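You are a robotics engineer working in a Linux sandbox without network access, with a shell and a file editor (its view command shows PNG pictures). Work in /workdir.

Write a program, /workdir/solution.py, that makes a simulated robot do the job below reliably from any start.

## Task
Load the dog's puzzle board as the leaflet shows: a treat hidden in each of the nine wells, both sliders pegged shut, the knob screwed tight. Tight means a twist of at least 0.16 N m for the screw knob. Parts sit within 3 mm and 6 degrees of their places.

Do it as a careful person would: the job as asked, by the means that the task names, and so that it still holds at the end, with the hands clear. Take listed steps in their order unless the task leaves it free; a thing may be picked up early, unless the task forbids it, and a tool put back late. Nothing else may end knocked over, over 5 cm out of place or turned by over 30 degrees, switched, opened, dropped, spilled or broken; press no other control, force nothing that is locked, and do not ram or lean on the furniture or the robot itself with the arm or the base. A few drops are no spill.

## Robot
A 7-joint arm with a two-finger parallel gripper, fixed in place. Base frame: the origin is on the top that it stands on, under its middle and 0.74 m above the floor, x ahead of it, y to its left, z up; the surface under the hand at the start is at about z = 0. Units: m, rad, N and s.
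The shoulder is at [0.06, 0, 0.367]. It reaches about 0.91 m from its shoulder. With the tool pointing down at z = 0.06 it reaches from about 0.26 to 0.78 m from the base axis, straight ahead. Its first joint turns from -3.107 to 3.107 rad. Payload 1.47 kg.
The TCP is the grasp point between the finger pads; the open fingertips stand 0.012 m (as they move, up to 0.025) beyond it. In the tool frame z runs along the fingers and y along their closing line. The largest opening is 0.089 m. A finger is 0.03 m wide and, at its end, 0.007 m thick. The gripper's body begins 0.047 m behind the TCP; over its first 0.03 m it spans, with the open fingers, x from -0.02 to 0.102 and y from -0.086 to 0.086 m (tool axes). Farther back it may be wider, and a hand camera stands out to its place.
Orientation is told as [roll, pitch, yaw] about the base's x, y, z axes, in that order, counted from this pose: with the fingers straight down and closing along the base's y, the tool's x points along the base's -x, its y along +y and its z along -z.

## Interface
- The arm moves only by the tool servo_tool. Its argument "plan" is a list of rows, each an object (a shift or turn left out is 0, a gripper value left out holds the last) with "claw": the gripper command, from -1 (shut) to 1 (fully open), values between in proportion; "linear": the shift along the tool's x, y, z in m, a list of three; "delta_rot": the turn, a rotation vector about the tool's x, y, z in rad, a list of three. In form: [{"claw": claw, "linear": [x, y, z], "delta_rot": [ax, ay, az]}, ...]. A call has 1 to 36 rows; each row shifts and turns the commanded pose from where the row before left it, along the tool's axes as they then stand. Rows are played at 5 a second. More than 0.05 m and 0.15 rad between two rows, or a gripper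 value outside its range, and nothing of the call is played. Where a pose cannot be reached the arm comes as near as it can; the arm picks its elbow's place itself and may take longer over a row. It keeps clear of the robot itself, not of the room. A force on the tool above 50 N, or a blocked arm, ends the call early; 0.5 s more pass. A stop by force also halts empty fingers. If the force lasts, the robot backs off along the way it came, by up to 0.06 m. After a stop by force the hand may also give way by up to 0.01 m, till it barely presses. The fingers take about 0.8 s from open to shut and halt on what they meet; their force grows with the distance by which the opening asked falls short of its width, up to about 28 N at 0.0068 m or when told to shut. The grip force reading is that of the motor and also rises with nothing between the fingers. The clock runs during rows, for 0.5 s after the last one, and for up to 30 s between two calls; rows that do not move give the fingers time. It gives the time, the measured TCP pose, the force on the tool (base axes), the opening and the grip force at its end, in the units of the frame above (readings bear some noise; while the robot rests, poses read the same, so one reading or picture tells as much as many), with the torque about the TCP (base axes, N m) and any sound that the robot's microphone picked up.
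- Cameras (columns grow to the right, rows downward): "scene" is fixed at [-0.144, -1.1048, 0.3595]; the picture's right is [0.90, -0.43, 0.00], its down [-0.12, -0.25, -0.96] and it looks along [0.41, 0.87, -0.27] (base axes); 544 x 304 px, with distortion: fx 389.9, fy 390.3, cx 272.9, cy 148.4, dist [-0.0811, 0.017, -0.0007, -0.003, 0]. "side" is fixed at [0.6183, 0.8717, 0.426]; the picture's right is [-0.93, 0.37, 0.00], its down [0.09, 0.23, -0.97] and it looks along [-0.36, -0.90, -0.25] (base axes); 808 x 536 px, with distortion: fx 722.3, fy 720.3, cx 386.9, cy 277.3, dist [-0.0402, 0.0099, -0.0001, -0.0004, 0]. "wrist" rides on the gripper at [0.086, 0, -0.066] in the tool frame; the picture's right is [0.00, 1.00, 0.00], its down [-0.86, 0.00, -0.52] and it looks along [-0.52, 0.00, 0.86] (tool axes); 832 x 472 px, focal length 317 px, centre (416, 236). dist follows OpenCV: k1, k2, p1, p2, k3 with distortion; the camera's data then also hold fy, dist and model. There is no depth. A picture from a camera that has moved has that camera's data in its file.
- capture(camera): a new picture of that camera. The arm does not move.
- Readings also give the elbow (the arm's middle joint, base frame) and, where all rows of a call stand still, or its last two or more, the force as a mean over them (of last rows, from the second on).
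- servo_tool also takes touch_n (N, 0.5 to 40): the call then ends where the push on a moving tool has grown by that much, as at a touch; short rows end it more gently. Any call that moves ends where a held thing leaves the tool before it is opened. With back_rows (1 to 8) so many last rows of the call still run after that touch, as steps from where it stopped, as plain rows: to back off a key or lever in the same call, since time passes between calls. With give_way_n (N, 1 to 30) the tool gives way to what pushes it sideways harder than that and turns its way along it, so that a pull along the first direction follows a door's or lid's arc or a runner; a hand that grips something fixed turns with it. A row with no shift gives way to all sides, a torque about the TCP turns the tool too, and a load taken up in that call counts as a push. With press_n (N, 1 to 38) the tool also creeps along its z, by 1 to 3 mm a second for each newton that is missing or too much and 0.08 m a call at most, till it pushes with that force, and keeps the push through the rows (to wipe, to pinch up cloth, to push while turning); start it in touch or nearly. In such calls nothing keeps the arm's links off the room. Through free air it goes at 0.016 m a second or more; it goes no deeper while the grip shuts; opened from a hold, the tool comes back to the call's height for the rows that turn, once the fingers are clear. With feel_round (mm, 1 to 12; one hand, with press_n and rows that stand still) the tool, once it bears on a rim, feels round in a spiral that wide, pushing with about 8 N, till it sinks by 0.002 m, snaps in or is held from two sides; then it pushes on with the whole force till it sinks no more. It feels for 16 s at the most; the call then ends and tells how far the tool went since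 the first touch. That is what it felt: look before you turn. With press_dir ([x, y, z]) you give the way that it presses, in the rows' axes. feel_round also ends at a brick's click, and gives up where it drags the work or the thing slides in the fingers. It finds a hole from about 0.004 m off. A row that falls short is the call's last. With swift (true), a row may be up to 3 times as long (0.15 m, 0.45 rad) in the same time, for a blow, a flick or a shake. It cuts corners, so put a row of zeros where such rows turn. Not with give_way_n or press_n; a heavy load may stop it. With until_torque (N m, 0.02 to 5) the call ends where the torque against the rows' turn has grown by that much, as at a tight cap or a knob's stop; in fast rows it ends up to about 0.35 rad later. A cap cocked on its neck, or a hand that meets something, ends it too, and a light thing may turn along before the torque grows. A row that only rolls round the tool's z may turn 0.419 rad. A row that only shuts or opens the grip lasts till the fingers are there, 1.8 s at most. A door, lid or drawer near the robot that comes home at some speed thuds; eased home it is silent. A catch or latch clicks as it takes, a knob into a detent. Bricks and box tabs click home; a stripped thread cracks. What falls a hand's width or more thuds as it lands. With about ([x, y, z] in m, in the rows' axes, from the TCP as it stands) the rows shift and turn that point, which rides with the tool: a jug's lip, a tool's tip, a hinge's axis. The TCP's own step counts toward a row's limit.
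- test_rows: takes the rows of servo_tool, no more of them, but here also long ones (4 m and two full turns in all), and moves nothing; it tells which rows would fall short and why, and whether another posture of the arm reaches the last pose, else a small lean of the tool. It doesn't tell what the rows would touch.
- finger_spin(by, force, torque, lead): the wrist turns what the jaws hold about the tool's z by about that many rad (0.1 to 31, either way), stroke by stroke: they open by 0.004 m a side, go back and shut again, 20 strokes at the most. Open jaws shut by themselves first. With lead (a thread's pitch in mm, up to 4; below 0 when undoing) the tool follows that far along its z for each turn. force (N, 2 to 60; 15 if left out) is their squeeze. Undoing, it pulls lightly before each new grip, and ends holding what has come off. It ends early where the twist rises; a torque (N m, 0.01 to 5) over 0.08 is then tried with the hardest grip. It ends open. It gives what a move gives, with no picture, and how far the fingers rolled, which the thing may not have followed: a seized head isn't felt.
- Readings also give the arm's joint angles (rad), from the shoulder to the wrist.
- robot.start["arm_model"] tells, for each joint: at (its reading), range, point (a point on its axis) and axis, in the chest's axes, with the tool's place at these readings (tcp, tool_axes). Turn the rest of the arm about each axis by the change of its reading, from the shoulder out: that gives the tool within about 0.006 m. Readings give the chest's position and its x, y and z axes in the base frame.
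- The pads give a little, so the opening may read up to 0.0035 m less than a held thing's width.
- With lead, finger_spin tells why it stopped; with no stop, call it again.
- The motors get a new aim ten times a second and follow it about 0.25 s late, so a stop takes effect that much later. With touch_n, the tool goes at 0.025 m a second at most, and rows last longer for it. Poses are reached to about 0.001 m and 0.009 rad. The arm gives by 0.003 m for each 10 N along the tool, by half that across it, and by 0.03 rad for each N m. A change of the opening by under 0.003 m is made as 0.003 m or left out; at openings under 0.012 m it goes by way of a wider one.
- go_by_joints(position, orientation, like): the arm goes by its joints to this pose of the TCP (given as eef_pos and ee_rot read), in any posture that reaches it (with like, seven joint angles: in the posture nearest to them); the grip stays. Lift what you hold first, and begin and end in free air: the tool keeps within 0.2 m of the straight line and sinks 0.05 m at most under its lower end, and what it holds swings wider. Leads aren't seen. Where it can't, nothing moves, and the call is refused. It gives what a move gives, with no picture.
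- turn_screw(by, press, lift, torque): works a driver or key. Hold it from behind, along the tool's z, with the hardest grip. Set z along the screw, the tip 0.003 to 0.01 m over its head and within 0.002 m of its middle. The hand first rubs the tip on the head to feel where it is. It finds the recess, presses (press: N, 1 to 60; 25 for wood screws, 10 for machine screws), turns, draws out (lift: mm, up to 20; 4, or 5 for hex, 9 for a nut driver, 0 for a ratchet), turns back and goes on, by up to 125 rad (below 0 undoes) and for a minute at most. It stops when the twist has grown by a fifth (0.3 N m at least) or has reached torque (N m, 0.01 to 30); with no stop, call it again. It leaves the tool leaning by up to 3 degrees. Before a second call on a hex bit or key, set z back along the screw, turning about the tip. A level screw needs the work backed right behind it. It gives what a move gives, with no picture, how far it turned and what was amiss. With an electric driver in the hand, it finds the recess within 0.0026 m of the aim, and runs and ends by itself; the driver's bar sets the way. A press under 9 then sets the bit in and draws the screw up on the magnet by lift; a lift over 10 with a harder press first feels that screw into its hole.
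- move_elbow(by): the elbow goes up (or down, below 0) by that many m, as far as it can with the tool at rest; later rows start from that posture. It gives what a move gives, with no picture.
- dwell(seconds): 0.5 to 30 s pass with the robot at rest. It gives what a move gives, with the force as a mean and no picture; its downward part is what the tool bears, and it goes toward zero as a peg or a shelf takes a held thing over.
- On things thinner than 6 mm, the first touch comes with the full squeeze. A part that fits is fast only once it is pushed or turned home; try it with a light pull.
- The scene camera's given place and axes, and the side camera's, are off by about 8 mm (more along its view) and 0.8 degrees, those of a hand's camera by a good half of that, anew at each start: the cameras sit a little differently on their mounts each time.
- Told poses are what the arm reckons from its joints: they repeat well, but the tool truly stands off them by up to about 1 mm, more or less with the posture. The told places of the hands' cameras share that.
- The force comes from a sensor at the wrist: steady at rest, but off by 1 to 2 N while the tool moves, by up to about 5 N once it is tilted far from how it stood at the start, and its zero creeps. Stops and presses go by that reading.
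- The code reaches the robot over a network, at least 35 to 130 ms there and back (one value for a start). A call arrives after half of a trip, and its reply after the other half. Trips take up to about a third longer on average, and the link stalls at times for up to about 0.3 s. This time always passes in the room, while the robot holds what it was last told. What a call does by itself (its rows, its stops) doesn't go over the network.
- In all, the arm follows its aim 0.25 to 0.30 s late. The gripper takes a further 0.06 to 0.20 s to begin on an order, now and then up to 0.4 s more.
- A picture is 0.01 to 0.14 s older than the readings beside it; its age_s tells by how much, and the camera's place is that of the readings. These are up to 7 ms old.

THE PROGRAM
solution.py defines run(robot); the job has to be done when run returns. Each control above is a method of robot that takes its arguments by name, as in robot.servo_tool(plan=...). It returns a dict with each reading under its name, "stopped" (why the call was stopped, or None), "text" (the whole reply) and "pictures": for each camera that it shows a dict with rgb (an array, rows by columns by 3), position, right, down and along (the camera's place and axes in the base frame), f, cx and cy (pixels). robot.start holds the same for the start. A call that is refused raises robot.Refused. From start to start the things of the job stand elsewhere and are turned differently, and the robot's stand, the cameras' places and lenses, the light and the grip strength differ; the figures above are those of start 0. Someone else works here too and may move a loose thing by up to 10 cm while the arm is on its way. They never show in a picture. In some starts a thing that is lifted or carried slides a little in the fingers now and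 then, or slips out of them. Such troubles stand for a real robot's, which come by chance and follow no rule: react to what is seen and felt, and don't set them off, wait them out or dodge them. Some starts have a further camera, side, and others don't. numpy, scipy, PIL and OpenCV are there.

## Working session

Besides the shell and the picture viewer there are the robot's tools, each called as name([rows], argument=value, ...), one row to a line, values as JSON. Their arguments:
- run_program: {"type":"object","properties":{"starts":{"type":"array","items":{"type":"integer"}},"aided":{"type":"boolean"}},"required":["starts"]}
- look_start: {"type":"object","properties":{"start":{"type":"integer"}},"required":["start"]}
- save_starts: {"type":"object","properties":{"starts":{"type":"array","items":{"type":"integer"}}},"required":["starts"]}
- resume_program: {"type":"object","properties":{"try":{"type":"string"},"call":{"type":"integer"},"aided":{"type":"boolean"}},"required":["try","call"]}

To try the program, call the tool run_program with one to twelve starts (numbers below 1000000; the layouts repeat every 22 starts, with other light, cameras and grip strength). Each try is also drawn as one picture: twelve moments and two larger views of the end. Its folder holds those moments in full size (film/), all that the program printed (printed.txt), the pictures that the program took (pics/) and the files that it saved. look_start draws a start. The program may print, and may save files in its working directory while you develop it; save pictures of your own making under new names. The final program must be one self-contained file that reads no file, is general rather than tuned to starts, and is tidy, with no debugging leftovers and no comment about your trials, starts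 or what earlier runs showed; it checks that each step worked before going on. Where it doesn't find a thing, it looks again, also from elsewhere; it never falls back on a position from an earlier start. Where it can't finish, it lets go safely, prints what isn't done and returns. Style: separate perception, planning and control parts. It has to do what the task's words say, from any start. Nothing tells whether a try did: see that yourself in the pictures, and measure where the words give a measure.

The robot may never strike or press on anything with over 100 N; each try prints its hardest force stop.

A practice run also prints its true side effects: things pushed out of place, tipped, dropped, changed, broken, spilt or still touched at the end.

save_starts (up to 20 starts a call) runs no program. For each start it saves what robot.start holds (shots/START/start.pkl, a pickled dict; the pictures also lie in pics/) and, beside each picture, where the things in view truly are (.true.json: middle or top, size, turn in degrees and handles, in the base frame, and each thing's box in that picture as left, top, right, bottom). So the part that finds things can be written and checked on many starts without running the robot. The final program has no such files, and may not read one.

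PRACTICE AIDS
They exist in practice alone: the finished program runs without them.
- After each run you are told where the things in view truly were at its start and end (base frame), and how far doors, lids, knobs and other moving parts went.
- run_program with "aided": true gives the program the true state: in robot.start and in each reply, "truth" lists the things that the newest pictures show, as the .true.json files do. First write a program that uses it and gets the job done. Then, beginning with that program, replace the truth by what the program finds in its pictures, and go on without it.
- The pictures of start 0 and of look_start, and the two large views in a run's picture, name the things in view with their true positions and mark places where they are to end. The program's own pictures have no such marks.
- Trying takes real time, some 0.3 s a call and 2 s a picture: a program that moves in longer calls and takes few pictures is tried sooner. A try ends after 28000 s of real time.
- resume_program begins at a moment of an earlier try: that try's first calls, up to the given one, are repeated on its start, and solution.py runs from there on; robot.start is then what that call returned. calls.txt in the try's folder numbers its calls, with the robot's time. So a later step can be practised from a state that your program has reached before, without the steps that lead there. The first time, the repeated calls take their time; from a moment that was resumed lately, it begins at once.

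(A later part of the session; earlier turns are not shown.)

View /workdir/runs/024_start117/film.png

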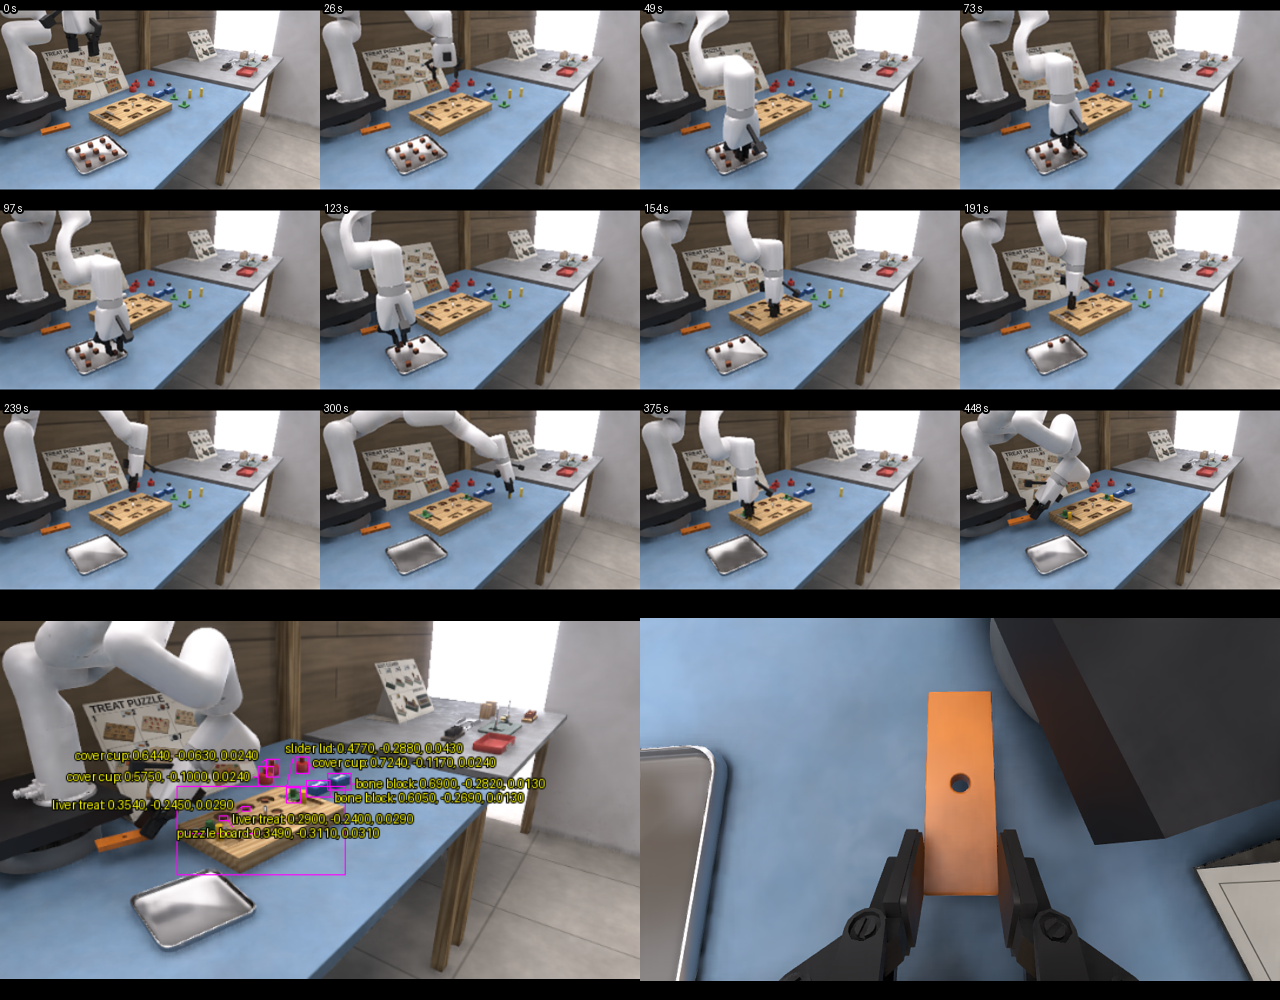

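```bash
cd /workdir && wc -l src/*.py && cat src/g_plan.py
```

```text
   131 src/a_math.py
   202 src/b_models.py
   173 src/c_view.py
   211 src/d_board.py
   280 src/e_parts.py
   154 src/f_scene.py
   515 src/g_plan.py
    98 src/h_control.py
   693 src/i_job.py
  2457 total


# =============================================================================
# Planning: reach, clearance, viewpoints and routes
# =============================================================================

MAX_SWIVEL = 2.5
OVER_PARTS = 0.056  # above this, a way is clear even of parts that weren't seen or have been moved
LINK_RADIUS = 0.06
STROKE_STEPS = 6  # of HEADINGS, in one stroke on the knob


def hand_pose(position, heading, lean=0.0, roll=0.0):
    """The tool pointing down with its camera toward heading; a lean above zero swings the fingers that way."""
    return shift(*position) @ turn(z=heading) @ turn(x=np.pi + roll) @ turn(y=lean)


def hand_angles(poses):
    """The heading, lean and roll of hand_pose."""
    return (np.arctan2(poses[..., 0, 1], -poses[..., 1, 1]), np.arctan2(poses[..., 2, 0], -poses[..., 2, 2]),
            -np.arcsin(np.clip(poses[..., 2, 1], -1, 1)))


def polar(positions):
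    """Distance and direction from the arm's first axis."""
    dx, dy = positions[..., 0] - SHOULDER[0], positions[..., 1] - SHOULDER[1]
    return np.hypot(dx, dy), np.arctan2(dy, dx)


def from_polar(radius, azimuth, z):
    return np.array([SHOULDER[0] + radius * np.cos(azimuth), SHOULDER[1] + radius * np.sin(azimuth), z])


def swivel(poses):
    """How far the last joint is turned from the middle of its range, where the camera looks toward the robot."""
    return wrap(hand_angles(poses)[0] - polar(poses[..., :3, 3])[1])


def raised(pose, by):
    return shift(z=by) @ pose


def arm_chain(poses):
    """The wrist's two points and the elbow for each tool pose, with the elbow up."""
    axis = poses[:, :3, 2]
    flange = poses[:, :3, 3] - 0.2467 * axis
    outward = unit((flange - SHOULDER) * (1, 1, 0))
    wrist = flange - 0.076 * unit(outward - axis * (outward * axis).sum(1, keepdims=True))
    span = np.linalg.norm(wrist - SHOULDER, axis=1, keepdims=True)
    along = np.clip((0.298 ** 2 - 0.351 ** 2 + span ** 2) / (2 * span), -0.298, 0.298)
    toward = unit(wrist - SHOULDER)
    elbow = SHOULDER + toward * along + np.cross(toward, np.cross(UP, outward)) * np.sqrt(0.298 ** 2 - along ** 2)
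    return flange, wrist, elbow


def reach_strain(poses):
    """0 where the arm stands easily, rising to 1 where it is about fully folded or stretched."""
    span = np.linalg.norm(arm_chain(poses)[1] - SHOULDER, axis=1)
    return np.maximum(0, np.maximum((0.150 - span) / 0.047, (span - 0.612) / 0.032))


def wrist_bend(poses):
    """The angle of the sixth joint. Near zero, the arm has to swing its elbow far to turn the hand a little."""
    flange, wrist, elbow = arm_chain(poses)
    outward = unit((flange - SHOULDER) * (1, 1, 0))
    forearm, hand = (np.arctan2((way * outward).sum(1), -way[:, 2]) for way in (wrist - elbow, poses[:, :3, 2]))
    return forearm - 0.2225 - hand


def hand_balls(opening):
    """The hand as balls (x, y, z, radius) in the tool frame; the fingers' corners are bare points."""
    inner, tip = opening / 2, tip_reach(opening)
    balls = [(0.09, 0, -0.074, 0.025), (0.06, 0, -0.105, 0.014), (-0.043, 0, -0.105, 0.029),
             (0, 0, -0.068, 0.025), (0, 0, -0.15, 0.047), (0, 0, -0.2, 0.05)]
    for s in (-1, 1):
        for x in np.linspace(-0.015, 0.015, 5):
            balls += [(x, s * (inner + y), tip - z, 0) for y, z in ((0, 0), (0.007, 0), (0.0105, 0.014), (0.0105, 0.026))]
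        balls += [(x, s * (inner + 0.011), tip - 0.044, 0.013) for x in (-0.008, 0.008)]
        balls += [(0, s * (inner + 0.028), tip - 0.074, 0.018), (0, s * 0.035, -0.068, 0.025),
                  (0, s * 0.022, -0.105, 0.04)]
    return np.array(balls, float)


def is_tall(obstacle):
    """Whether the arm's links may meet it."""
    return obstacle.top > 0.15 and obstacle is not ROBOT_COLUMN


def clearances(poses, balls, obstacles):
    """For each obstacle and tool pose, the gap to the nearest part of the hand, its load or the forearm."""
    flange, wrist, elbow = arm_chain(poses)
    links = np.stack([flange, wrist] + [wrist + (elbow - wrist) * s for s in (0.2, 0.4, 0.6, 0.8, 1)], axis=1)
    hand = balls[:, :3] @ poses[:, :3, :3].transpose(0, 2, 1) + poses[:, None, :3, 3]
    gaps = []
    for obstacle in obstacles:
        nearest = (obstacle.distance(hand) - balls[:, 3]).min(1)
        if is_tall(obstacle):
            nearest = np.minimum(nearest, obstacle.distance(links).min(1) - LINK_RADIUS)
        gaps.append(nearest)
    return np.array(gaps)


def near(obstacles, poses, within=0.2):
    """Leaves out the low obstacles that are far from all these tool poses."""
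    return [o for o in obstacles if o.top > 0.09 or o.distance(poses[:, :3, 3]).min() < within]


def pose_cost(poses, balls, obstacles, least_gap):
    """How awkward each tool pose is; infinite where it is out of reach or too near to something."""
    gaps = clearances(poses, balls, near(obstacles, poses))
    strain = reach_strain(poses)
    turned = np.abs(swivel(poses))
    sideways = np.abs((np.cross(unit((poses[:, :3, 3] - SHOULDER) * (1, 1, 0)), poses[:, :3, 2]))[:, 2])
    cost = 3 * np.exp(-np.maximum(gaps, 0) / 0.004).max(0) + 2 * strain + 0.15 * turned ** 2 + 6 * sideways ** 2
    cost += 15 * np.clip(0.2 - wrist_bend(poses), 0, 0.3)
    return np.where((gaps.min(0) > least_gap) & (strain < 1) & (turned < MAX_SWIVEL), cost, np.inf)


def viewpoints(target, distance, balls, obstacles, wish):
    """Tool poses whose camera is aimed at the target, the best first. wish adds a cost to each pose."""
    poses, costs = [], []
    for heading, lean in itertools.product(HEADINGS, (-0.3, -0.15, 0.0, 0.2, 0.4, 0.55)):
        pose = hand_pose((0, 0, 0), heading, lean)
        pose = shift(*(target - apply(pose @ CAMERA_MOUNT, (0, 0, distance)))) @ pose
        poses.append(pose)
        costs.append(1.0 * (0.3 - lean) ** 2 + wish(pose))
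    costs = costs + pose_cost(np.array(poses), balls, obstacles, 0.02)
    return [poses[i] for i in np.argsort(costs) if np.isfinite(costs[i])]


def even_shares(rows):
    return np.linspace(0, 1, max(1, int(np.ceil(rows))) + 1)[1:]


def gentle_shares(rows):
    """The share of a way that is done after each row, with half steps at the start and the stop."""
    shares = even_shares(rows)
    return shares if rows < 0.4 else np.r_[shares - shares[0] / 2, 1.0]


def straight(start, goal, step=0.04, spin=0.12, shares=gentle_shares):
    """Poses along a straight line, one for each row."""
    way, change = goal[:3, 3] - start[:3, 3], rotvec(inverse(start) @ goal)
    return [shift(*(way * s)) @ start @ turn(*(change * s)) for s in shares(max(norm(way) / step, norm(change) / spin))]


def sweep(start, goal, bow, timing):
    """Poses from start to goal. bow 0 is a straight line, 1 an arc about the robot, more a wider one."""
    (r0, a0), (r1, a1) = polar(start[:3, 3]), polar(goal[:3, 3])
    first, last = (np.r_[swivel(p), hand_angles(p)[1:]] for p in (start, goal))

    def at(s):
        line = start[:3, 3] + (goal[:3, 3] - start[:3, 3]) * s
        arc = from_polar(r0 + (r1 - r0) * s + 0.3 * max(bow - 1, 0) * s * (1 - s), a0 + (a1 - a0) * s, line[2])
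        position = arc if bow else line
        turned, lean, roll = first + (last - first) * np.clip((s - timing[0]) / (timing[1] - timing[0]), 0, 1)
        return hand_pose(position, polar(position)[1] + turned, lean, roll)

    fine = np.linspace(0, 1, 21)
    probes = [at(s) for s in fine]
    steps = [inverse(a) @ b for a, b in zip(probes, probes[1:])]
    effort = np.r_[0, np.cumsum([max(norm(d[:3, 3]) / 0.042, norm(rotvec(d)) / 0.13, 1e-6) for d in steps])]
    return [at(s) for s in np.interp(gentle_shares(effort[-1]) * effort[-1], effort, fine)]


def routes(start, goal, balls, obstacles):
    """Clear ways between two tool poses as lists of row poses; roomy ones first, and of those the low and short."""
    ends = np.array([start, goal])
    room = clearances(ends, balls, obstacles).min(1) - 0.0015
    easy = max(0.3, reach_strain(ends).max() + 0.1)
    low, high = sorted(ends[:, 2, 3])
    heights = [low, high] + [high + more for more in (0.02, 0.04, 0.07, 0.11, 0.17, 0.25) if high + more < 0.46]
    hang = max(end[2, 3] - (apply(end, balls[:, :3])[:, 2] - balls[:, 3]).min() for end in ends)
    heights.sort(key=lambda height: height - hang < OVER_PARTS)

    def clear(poses, strain, margin):
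        poses = np.array(poses)
        poses = np.concatenate([poses, (poses[1:] + poses[:-1]) / 2])
        gaps = clearances(poses, balls, obstacles).min(1)
        return reach_strain(poses).max() <= strain and (gaps > np.minimum(margin, room)).all()

    def lifted(pose, height, limits):
        rise = max(0, height - pose[2, 3])
        tops = (raised(pose, rise), pose @ shift(z=rise / pose[2, 2]))
        return next((top for top in tops if clear([pose] + straight(pose, top, 0.02), *limits)), None)

    for limits, height in itertools.product(((easy, 0.014), (1.0, 0.014), (1.0, 0.005)), heights):
        a, b = (lifted(end, height, limits) for end in ends)
        if a is None or b is None:
            continue
        for bow, timing in itertools.product((0, 1, 2), ((0, 1), (0, 0.4), (0.6, 1))):
            way = (straight(start, a) if height > start[2, 3] else []) + sweep(a, b, bow, timing)
            way += straight(b, goal) if height > goal[2, 3] else []
            if clear([start] + way, *limits):
                yield way


def stroke(start, press):
    """Poses that turn the knob on by one stroke, following its thread down and pressing by that much more."""
    angles = np.linspace(0, STROKE_STEPS * HEADINGS[1], 31)[1:]
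    depths = THREAD_PITCH * angles / (2 * np.pi) + press * np.minimum(1, angles / 0.2)
    return [start @ shift(z=depth) @ turn(z=angle) for angle, depth in zip(angles, depths)]


def probes(seat, radius):
    """Small shifts and turns of a part with which to feel for its opening, the likeliest first."""
    offsets = np.vstack([np.zeros((1, 3)), ring(radius, 0, 6)[[0, 3, 1, 4, 2, 5]]])
    return [flat_pose(*offset, yaw * seat.keyed) for offset, yaw in zip(offsets, itertools.cycle((0, 0.012, -0.012)))]


# =============================================================================
# Planning: the arm's posture
# =============================================================================

ELBOW_SWING = -0.1  # the third joint's angle at which the folded arm keeps best clear of itself
JOINT_MARGINS = np.array([0.2, 0.2, 0.2, 0.05, 0.2, 0.2, 0.2])
TOO_AWKWARD = 8.0  # about that of a joint at its limit or a link at an obstacle
LOOKAHEAD = 3  # rows


class Joints:
    """The arm's joints, from the robot's own model of them. A posture is a set of their angles."""

    def __init__(self, start):
        model, chest = start["arm_model"], np.array(start["chest position"])
        self.at, self.limits = np.array(model["at"]), np.array(model["range"]).T
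        self.points, self.axes = model["point"] + chest, unit(np.array(model["axis"]))
        self.tool = shift(*(model["tcp"] + chest))
        self.tool[:3, :3] = Rotation.from_matrix(np.transpose(model["tool_axes"])).as_matrix()

    def forward(self, posture):
        """The tool's pose, and for each joint a point on its axis and that axis."""
        turns = Rotation.from_rotvec(self.axes * (posture - self.at)[:, None]).as_matrix()
        frames = np.tile(np.eye(4), (len(turns), 1, 1))
        frames[:, :3, :3], frames[:, :3, 3] = turns, self.points - np.einsum("jab,jb->ja", turns, self.points)
        frames = np.array(list(itertools.accumulate(frames, np.matmul)))
        points, axes = (np.einsum("jab,jb->ja", frames[:, :3, :3], local) for local in (self.points, self.axes))
        return frames[-1] @ self.tool, points + frames[:, :3, 3], axes

    def miss(self, posture, goal):
        """The shift and turn that the tool lacks to a pose, and the Jacobian."""
        pose, points, axes = self.forward(posture)
        lack = np.r_[(goal - pose)[:3, 3], cv2.Rodrigues(goal[:3, :3] @ pose[:3, :3].T)[0][:, 0]]
        return lack, np.vstack([np.cross(axes, pose[:3, 3] - points).T, axes.T])

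    def track(self, posture, poses):
        """The postures in which the servo gets to these poses: it moves the joints as little as it can."""
        for pose in poses:
            for _ in range(20):
                lack, jac = self.miss(posture, pose)
                step = jac.T @ np.linalg.solve(jac @ jac.T + 1e-5 * np.eye(6), lack)
                posture = posture + step * min(1, 0.06 / (np.abs(step).max() + 1e-9))
                if norm(step) < 0.01:
                    break
            yield posture

    def swing(self, posture, side):
        """Postures, step by step, in which the elbow swings to one side while the tool stays put."""
        place, way = self.forward(posture)[0], side * np.eye(len(posture))[2]
        for _ in range(30):
            idle = np.linalg.svd(self.miss(posture, place)[1])[2][-1]
            way = idle * np.sign(idle @ way)
            posture = next(self.track(posture + 0.15 * way, [place]))
            yield posture

    def wander(self, first, last):
        """How far the fingers stray while the joints go evenly between two postures with the same tool pose."""
        lack = self.miss((first + last) / 2, self.forward(first)[0])[0]
        return norm(lack[:3]) + 0.08 * norm(lack[3:])

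    def awkwardness(self, posture, obstacles):
        """0 with the elbow up; it grows toward the joints' limits, the robot's body and tall obstacles."""
        _, points, axes = self.forward(posture)
        links = np.vstack([points[1:3].mean(0), points[2:4], points[4] - np.outer((0, 0.11, 0.23, 0.34), axes[4])])
        free = min((o.distance(links).min() for o in obstacles if is_tall(o)), default=1.0) - LINK_RADIUS
        room = np.r_[np.minimum(posture - self.limits[0], self.limits[1] - posture) / JOINT_MARGINS, free / 0.04]
        crossed = max(0, posture[2] - 0.3) * np.clip((posture[3] - 2.75) / 0.2, 0, 1)
        return ((posture[2] - ELBOW_SWING) ** 2 + 6 * (np.maximum(0, 1 - room) ** 2).sum() + 40 * crossed ** 2
                + 2 * max(0, abs(posture[4]) - 1.6) ** 2)

    def best_swing(self, posture, ahead, obstacles):
        """The postures through which to swing the elbow so that it stands easiest here and at the poses ahead."""
        def worst(start):
            return max(self.awkwardness(p, obstacles) for p in [start, *self.track(start, ahead)])

        best, least = [], worst(posture) - 0.05
        limit = max(TOO_AWKWARD, self.awkwardness(posture, obstacles) + 0.5)
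        for side in (1, -1) if least > 0 else ():
            path = []
            for step in self.swing(posture, side):
                path, cost = path + [step], self.awkwardness(step, obstacles)
                if cost > limit:
                    break
                if cost < least and worst(step) < least:
                    best, least = path, worst(step)
        return best

    def leg(self, posture, way, obstacles):
        """As much of a way as goes without a new swing: its last posture, its length and its worst awkwardness."""
        costs = []
        for step in self.track(posture, way):
            cost = self.awkwardness(step, obstacles)
            if len(costs) >= LOOKAHEAD and cost > max(costs[:LOOKAHEAD]) + 0.3:
                break
            posture, costs = step, costs + [cost]
        return posture, len(costs), max(costs)

    def rehearse(self, posture, way, obstacles):
        """The worst awkwardness on a way, if the elbow is swung anew before each leg of it."""
        worst = 0.0
        while way:
            posture = [posture, *self.best_swing(posture, way[:LOOKAHEAD], obstacles)][-1]
            posture, length, cost = self.leg(posture, way, obstacles)
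            way, worst = way[length:], max(worst, cost)
        return worst


# =============================================================================
# Planning: grips
# =============================================================================

LEANS = (0.0, -0.15, 0.15, -0.3, 0.3, -0.45, 0.45, -0.55, 0.6)
LEAN_LIMITS = (-0.53, 1.05)
JAW_PLAY = 0.014
HOVER = 0.045


@dataclass(eq=False)
class Grip:
    """How to take a thing: the tool's pose on it, its width there, and the way back from there."""
    thing: Thing
    pose: np.ndarray
    width: float
    back: np.ndarray
    cost: float

    def tool(self, off=0.0):
        return shift(*(self.back * off)) @ self.thing.pose @ self.pose

    def has_room(self, obstacles):
        way = np.array([self.tool(off) for off in np.linspace(0, HOVER, 4)])
        return clearances(way, hand_balls(self.width + JAW_PLAY), obstacles).min() > 0

    def fits_round(self):
        """Whether the open fingers get to the grip without meeting another portion of the thing itself."""
        opening = self.width + JAW_PLAY
        faces = cuboid((-0.015, 0, 0.015), (-opening / 2, opening / 2), tip_reach(opening) - np.arange(0, 0.07, 0.004))
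        points = np.vstack([apply(self.tool(off), faces) for off in np.linspace(0, HOVER, 8)])
        return min(body.at(self.thing.pose).distance(points).min() for body in self.thing.kind.bodies) > 0.001


def grip_pose(kind, lean):
    """The tool's pose in the frame of a part that it holds, with the camera toward x; None if too little is held."""
    tips = max(kind.tips, kind.lowest_tip + 0.015 * abs(np.sin(lean)))
    middle = (tips + kind.height) / 2
    if kind.height - tips < 0.005:
        return None
    return hand_pose((0, 0, middle), 0, lean) @ shift(z=(middle - tips) / np.cos(lean))


def grip_headings(kind):
    """For each width of a part, the indices into HEADINGS that close on it, with how far askew they are."""
    if len(kind.widths) == 1:
        return [(kind.widths[0], [(step, 0) for step in range(24)])]
    askew = (0, -1, 1) if kind is TREAT else (0,)
    return [(width, [((step + a) % 24, a) for step in (first, first + 12) for a in askew])
            for first, width in zip((0, 6), kind.widths) if width]


def squared(kind, grip):
    """A grip as it is once the closing jaws have turned the part square to them."""
    return grip if len(kind.widths) == 1 else turn(z=-wrap(np.arctan2(grip[1, 1], grip[0, 1]), np.pi / 2)) @ grip


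def load_balls(kind, held):
    """A held part as points in the tool's frame."""
    points = []
    for body in kind.bodies:
        xs, ys = (np.linspace(-h, h, int(h / 0.005) + 2) for h in (body.half_x, body.half_y))
        grid = cuboid(xs, ys, (body.bottom, body.top))
        if body.corner:
            grid[:, :2] *= np.minimum(1, body.corner / (np.linalg.norm(grid[:, :2], axis=1, keepdims=True) + 1e-9))
        points.append(apply(held, grid))
    return np.pad(np.vstack(points), ((0, 0), (0, 1)))


def release_height(seat, board, grip, width):
    """How low a part can be brought before the fingers would touch the board."""
    tool = board @ seat.entry(seat.floor) @ grip
    lifts = np.arange(0, 0.045, 0.0005)
    gaps = clearances(np.array([raised(tool, z) for z in lifts]), hand_balls(width + 0.008),
                      [body.at(board) for body in [BOARD_SLAB] + RAILS]).min(0)
    return seat.floor + lifts[np.argmax(gaps > 0.0014)]


def taking_costs(poses, width, obstacles):
    """For both ways back, straight up and along the tool: each tool pose's cost of gripping there, and that way."""
    balls = hand_balls(width + JAW_PLAY)
    there = pose_cost(poses, balls, obstacles, 0.001)
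    backs = np.stack([np.tile(UP, (len(poses), 1)), -poses[:, :3, 2]])
    if not np.isfinite(there).any():
        return np.stack([there, there]), backs
    upward, axial = (pose_cost(hover, balls, obstacles, 0.004) for hover in (raised(poses, HOVER), poses @ shift(z=-HOVER)))
    return np.stack([np.maximum(there, upward), np.maximum(there, axial) + 0.5]), backs


def giving_costs(seat, board, grip, width, obstacles):
    """The cost of bringing a part into its seat, for each of HEADINGS as the part's turn there."""
    grips = np.array([turn(z=heading) @ grip for heading in HEADINGS])
    balls, z = hand_balls(width + 0.008), seat.floor
    if seat.kind is TREAT:
        z = RAIL_TOP + 0.002 - apply(grip, balls[:, :3])[:, 2].min()
    places = [shift(seat.x, seat.y + dy, z) for dy in {0.0, seat.slide}]
    costs = np.max([pose_cost(raised(board @ place @ grips, up), balls, obstacles, least_gap)
                    for place in places for up, least_gap in ((0, 0.001), (HOVER, 0.004))], axis=0)
    if seat.kind is KNOB:
        return np.max([np.roll(costs, step) for step in range(STROKE_STEPS + 1)], axis=0)
    return costs + (3 * grips[:, 1, 1] ** 2 if seat.slide else 0)


def grips_for(thing, seat, board, obstacles):
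    """The grips that bring a thing to its seat without a new one, the best first.

    The knob is taken along its axis. A treat drops farther from a leaning hand, so that leans little if the seat allows.
    """
    kind, found, within_reach = thing.kind, [], False
    for lean in LEANS[:1] if kind is KNOB else LEANS:
        if kind is TREAT and abs(lean) > 0.3 and within_reach:
            break
        tips = grip_pose(kind, lean)
        for width, headings in grip_headings(kind) if tips is not None else ():
            grip = tips @ shift(z=-tip_reach(width))
            poses = np.array([turn(z=HEADINGS[step]) @ grip for step, _ in headings])
            costs, ways = taking_costs(thing.pose @ poses, width, obstacles)
            taking, backs = costs.min(0), ways[costs.argmin(0), range(len(poses))]
            if np.isfinite(taking).any() or kind is TREAT and not within_reach:
                giving = giving_costs(seat, board, grip, width, obstacles)
                within_reach |= giving.min() < 6
                for (step, askew), pose, cost, back in zip(headings, poses, taking, backs):
                    cost += min(giving[(step + more) % 24] for more in seat.turns())
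                    found.append(Grip(thing, pose, width, back, cost + 2.5 * abs(lean) + 5 * width + 3 * abs(askew)))
    return sorted((grip for grip in found if np.isfinite(grip.cost)), key=lambda grip: grip.cost)


def best_turn(seat, board, held, width, obstacles):
    """The turn of a held part in its seat that suits the arm best, or None."""
    costs = giving_costs(seat, board, inverse(held), width, obstacles)
    best = min(seat.turns(), key=lambda step: costs[step])
    return HEADINGS[best] if np.isfinite(costs[best]) else None


def standing_lean(kind, lean):
    """For a part held at this lean: the tool's lean that stands it upright, else on its side, and a cost."""
    options = [(np.inf, 0.0)]
    for rest, slack in ((0, kind.steady), (np.pi / 2, 0.3), (-np.pi / 2, 0.3)):
        wanted = wrap(lean - rest)
        possible = float(np.clip(wanted, *LEAN_LIMITS))
        if abs(wanted - possible) <= slack:
            options.append((7 * abs(rest) + 4 * abs(wanted - possible) + abs(possible), possible))
    return min(options)[::-1]


def standing_pose(kind, held):
    """The tool's pose, camera toward x, that sets a held part down at the origin."""
    tool = hand_pose((0, 0, 0), 0, standing_lean(kind, hand_angles(inverse(held))[1])[0])
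    corners = apply(tool @ held, kind.corners)
    return shift(*-corners[:, :2].mean(0), -corners[:, 2].min()) @ tool


def pinch_grips(kind, width, pinches):
    """Tool poses all round these pinches in a part's x-z plane, and what each is worth for setting it upright."""
    pads = itertools.product((0, -0.005, 0.005, -0.01, 0.01, -0.0125, 0.0125), (0.009, 0.005, 0.0025))
    choices = list(itertools.product(HEADINGS - np.pi, pinches, pads))
    poses = np.array([hand_pose((u, 0, z), 0, lean) @ shift(x, 0, depth - tip_reach(width)) for lean, (u, z), (x, depth) in choices])
    lean, u, z, x, depth = np.array([(lean, *pinch, *pad) for lean, pinch, pad in choices]).T
    prices = np.array([standing_lean(kind, angle)[1] for angle in lean]) + 20 * abs(u) + 100 * abs(x) + 0.004 / depth
    prices += 150 * (z - 0.009) * (kind is TREAT) - 60 * z * np.cos(lean) * (kind is BLOCK)
    return poses[np.isfinite(prices)], prices[np.isfinite(prices)]


def regrips_for(thing, obstacles):
    """Grips on a thing that lies anyhow or in a corner, to set it down elsewhere and more upright; the best first."""
    kind, found = thing.kind, []
    holds = [(width, headings, kind.pinches, 0) for width, headings in grip_headings(kind)]
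    if kind.base:
        holds.append((kind.base[0], [(step, 0) for step in range(0, 24, 6 if kind.period else 1)], kind.base[1], 3))
    for width, headings, pinches, extra in holds:
        grips, prices = pinch_grips(kind, width, pinches)
        for step, askew in headings:
            poses = turn(z=HEADINGS[step]) @ grips
            _, lean, roll = hand_angles(thing.pose @ poses)
            keep = (np.abs(roll) < 0.6) & (lean > LEAN_LIMITS[0] - 0.1) & (lean < LEAN_LIMITS[1] + 0.1)
            for costs, backs in zip(*taking_costs(thing.pose @ poses[keep], width, obstacles)) if keep.any() else ():
                costs = costs + (prices + np.abs(lean) + 4 * np.abs(roll))[keep] + 3 * abs(askew) + extra
                found += [Grip(thing, *grip) for grip in zip(poses[keep], itertools.repeat(width), backs, costs)]

    def can_stand(grip):
        tool = standing_pose(kind, inverse(grip.pose))
        return clearances(tool[None], hand_balls(grip.width + 0.01), [TABLE]).min() > 0.001

    ranked = sorted((grip for grip in found if np.isfinite(grip.cost)), key=lambda grip: grip.cost)
    return list(itertools.islice((grip for grip in ranked if grip.fits_round() and can_stand(grip)), 40))


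def resting_places(points, tool, current, balls, obstacles):
    """Tool poses that set a part down on one of these points, the easiest first. tool does so at the origin.

    The place has to be one where the hand can take the part again from straight above.
    """
    swivels = (0, -0.8, 0.8, -1.6, 1.6, -2.3, 2.3)
    poses = np.array([flat_pose(*point, polar(point)[1] + more) @ tool for point in points for more in swivels])
    radius, azimuth = polar(np.repeat(points, len(swivels), axis=0))
    costs = pose_cost(raised(poses, 0.02), balls, obstacles, 0.012) + np.linalg.norm(poses[:, :3, 3] - current[:3, 3], axis=1)
    costs += 3 * np.abs(radius - 0.45) + 60 * np.maximum(0, np.abs(radius - 0.45) - 0.15) + np.maximum(0, np.abs(azimuth) - 1.8)
    return [poses[i] for i in np.argsort(costs) if np.isfinite(costs[i])]
```

```bash
cd /workdir && cat src/h_control.py
```

```text
# =============================================================================
# Control: the arm, the jaws and the hand's camera
# =============================================================================

class Arm:
    """Turns poses into the robot's rows and keeps its latest readings."""

    def __init__(self, robot):
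        self.robot = robot
        self.joints = Joints(robot.start)
        self.calibration = None
        self.bias = np.zeros(3)
        self.read(robot.start)

    def read(self, reply):
        self.reply = reply
        self.tool = shift(*(reply["eef_pos"] + self.bias))
        self.tool[:3, :3] = Rotation.from_euler("xyz", reply["ee_rot"]).as_matrix() @ np.diag([-1.0, 1.0, -1.0])
        self.posture = np.array(reply["joint angles"], float)
        self.opening = reply["opening"]
        self.force = np.array(reply["contact_force"], float)
        self.stopped = reply["stopped"]

    def rows(self, poses):
        steps = [inverse(a) @ b for a, b in zip([self.tool] + poses, poses)]
        return [{"linear": step[:3, 3].tolist(), "delta_rot": rotvec(step).tolist()} for step in steps]

    def can_follow(self, poses):
        stride = int(np.ceil(len(poses) / 36))
        return "every row is in reach" in self.robot.test_rows(plan=self.rows(poses[::-stride][::-1]))["text"]

    def follow(self, poses, opening=None, **options):
        """Plays the poses as rows. Tells whether the tool got to the last one unhindered."""
        poses = [pose for a, b in zip([self.tool] + poses, poses) for pose in straight(a, b, 0.047, 0.143, even_shares)]
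        for first in range(0, len(poses), 36):
            part = poses[first:first + 36]
            plan = self.rows(part)
            if opening is not None:
                plan[0]["claw"] = float(np.clip(2 * opening / FULL_OPENING - 1, -1, 1))
            self.read(self.robot.servo_tool(plan=plan, **options))
            error = inverse(part[-1]) @ self.tool
            if self.stopped or norm(error[:3, 3]) > 0.007 or norm(rotvec(error)) > 0.03:
                return False
        return True

    def line(self, goal, step=0.04, **options):
        return self.follow(straight(self.tool, goal, step), **options)

    def settle(self, goal):
        """Goes to a nearby pose and takes out what the joints' play leaves over."""
        self.line(goal, 0.02)
        for _ in range(2):
            if gap(goal, self.tool) > 0.0005:
                self.follow([goal])

    def jaws(self, opening):
        self.follow([self.tool], opening)

    def twist(self, poses, torque):
        """Turns what the jaws hold. Tells whether the torque rose by that much."""
        self.follow(poses, touch_n=15, until_torque=torque)
        return "torque grew" in (self.stopped or "")

    def go_by_joints(self, goal, like):
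        angles = Rotation.from_matrix(goal[:3, :3] @ np.diag([-1.0, 1.0, -1.0])).as_euler("xyz")
        self.read(self.robot.go_by_joints(position=goal[:3, 3].tolist(), orientation=angles.tolist(), like=list(like)))

    def swing_elbow(self, postures, leeway):
        """Goes through postures that have the tool where it is, in hops in which it strays no farther than leeway."""
        place = self.tool
        while postures:
            hop = max(1, len(list(itertools.takewhile(lambda p: self.joints.wander(self.posture, p) < leeway, postures))))
            if not self.hop(place, postures[hop - 1]):
                return
            postures = postures[hop:]

    def hop(self, goal, posture):
        """Goes by the joints, if the robot will. Tells whether it got there."""
        try:
            self.go_by_joints(goal, posture.tolist())
        except self.robot.Refused:
            return False
        return not self.stopped

    def change_posture(self, goal):
        """Goes to the goal by the joints, ending with the elbow up and the last joint near its middle."""
        self.go_by_joints(goal, [polar(goal[:3, 3])[1], -0.3, 0.0, 2.2, 0.0, 1.0, -float(swivel(goal))])

    def look(self):
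        """A picture of the hand's camera; the camera's pose is the steadier reading of the tool's, too."""
        reply = self.robot.capture(camera="wrist")
        self.opening = reply.get("opening", self.opening)
        view = View(reply["pictures"]["wrist"], self.opening, self.calibration)
        self.bias = view.tool[:3, 3] - self.reply["eef_pos"]
        self.tool = view.tool
        return view
```

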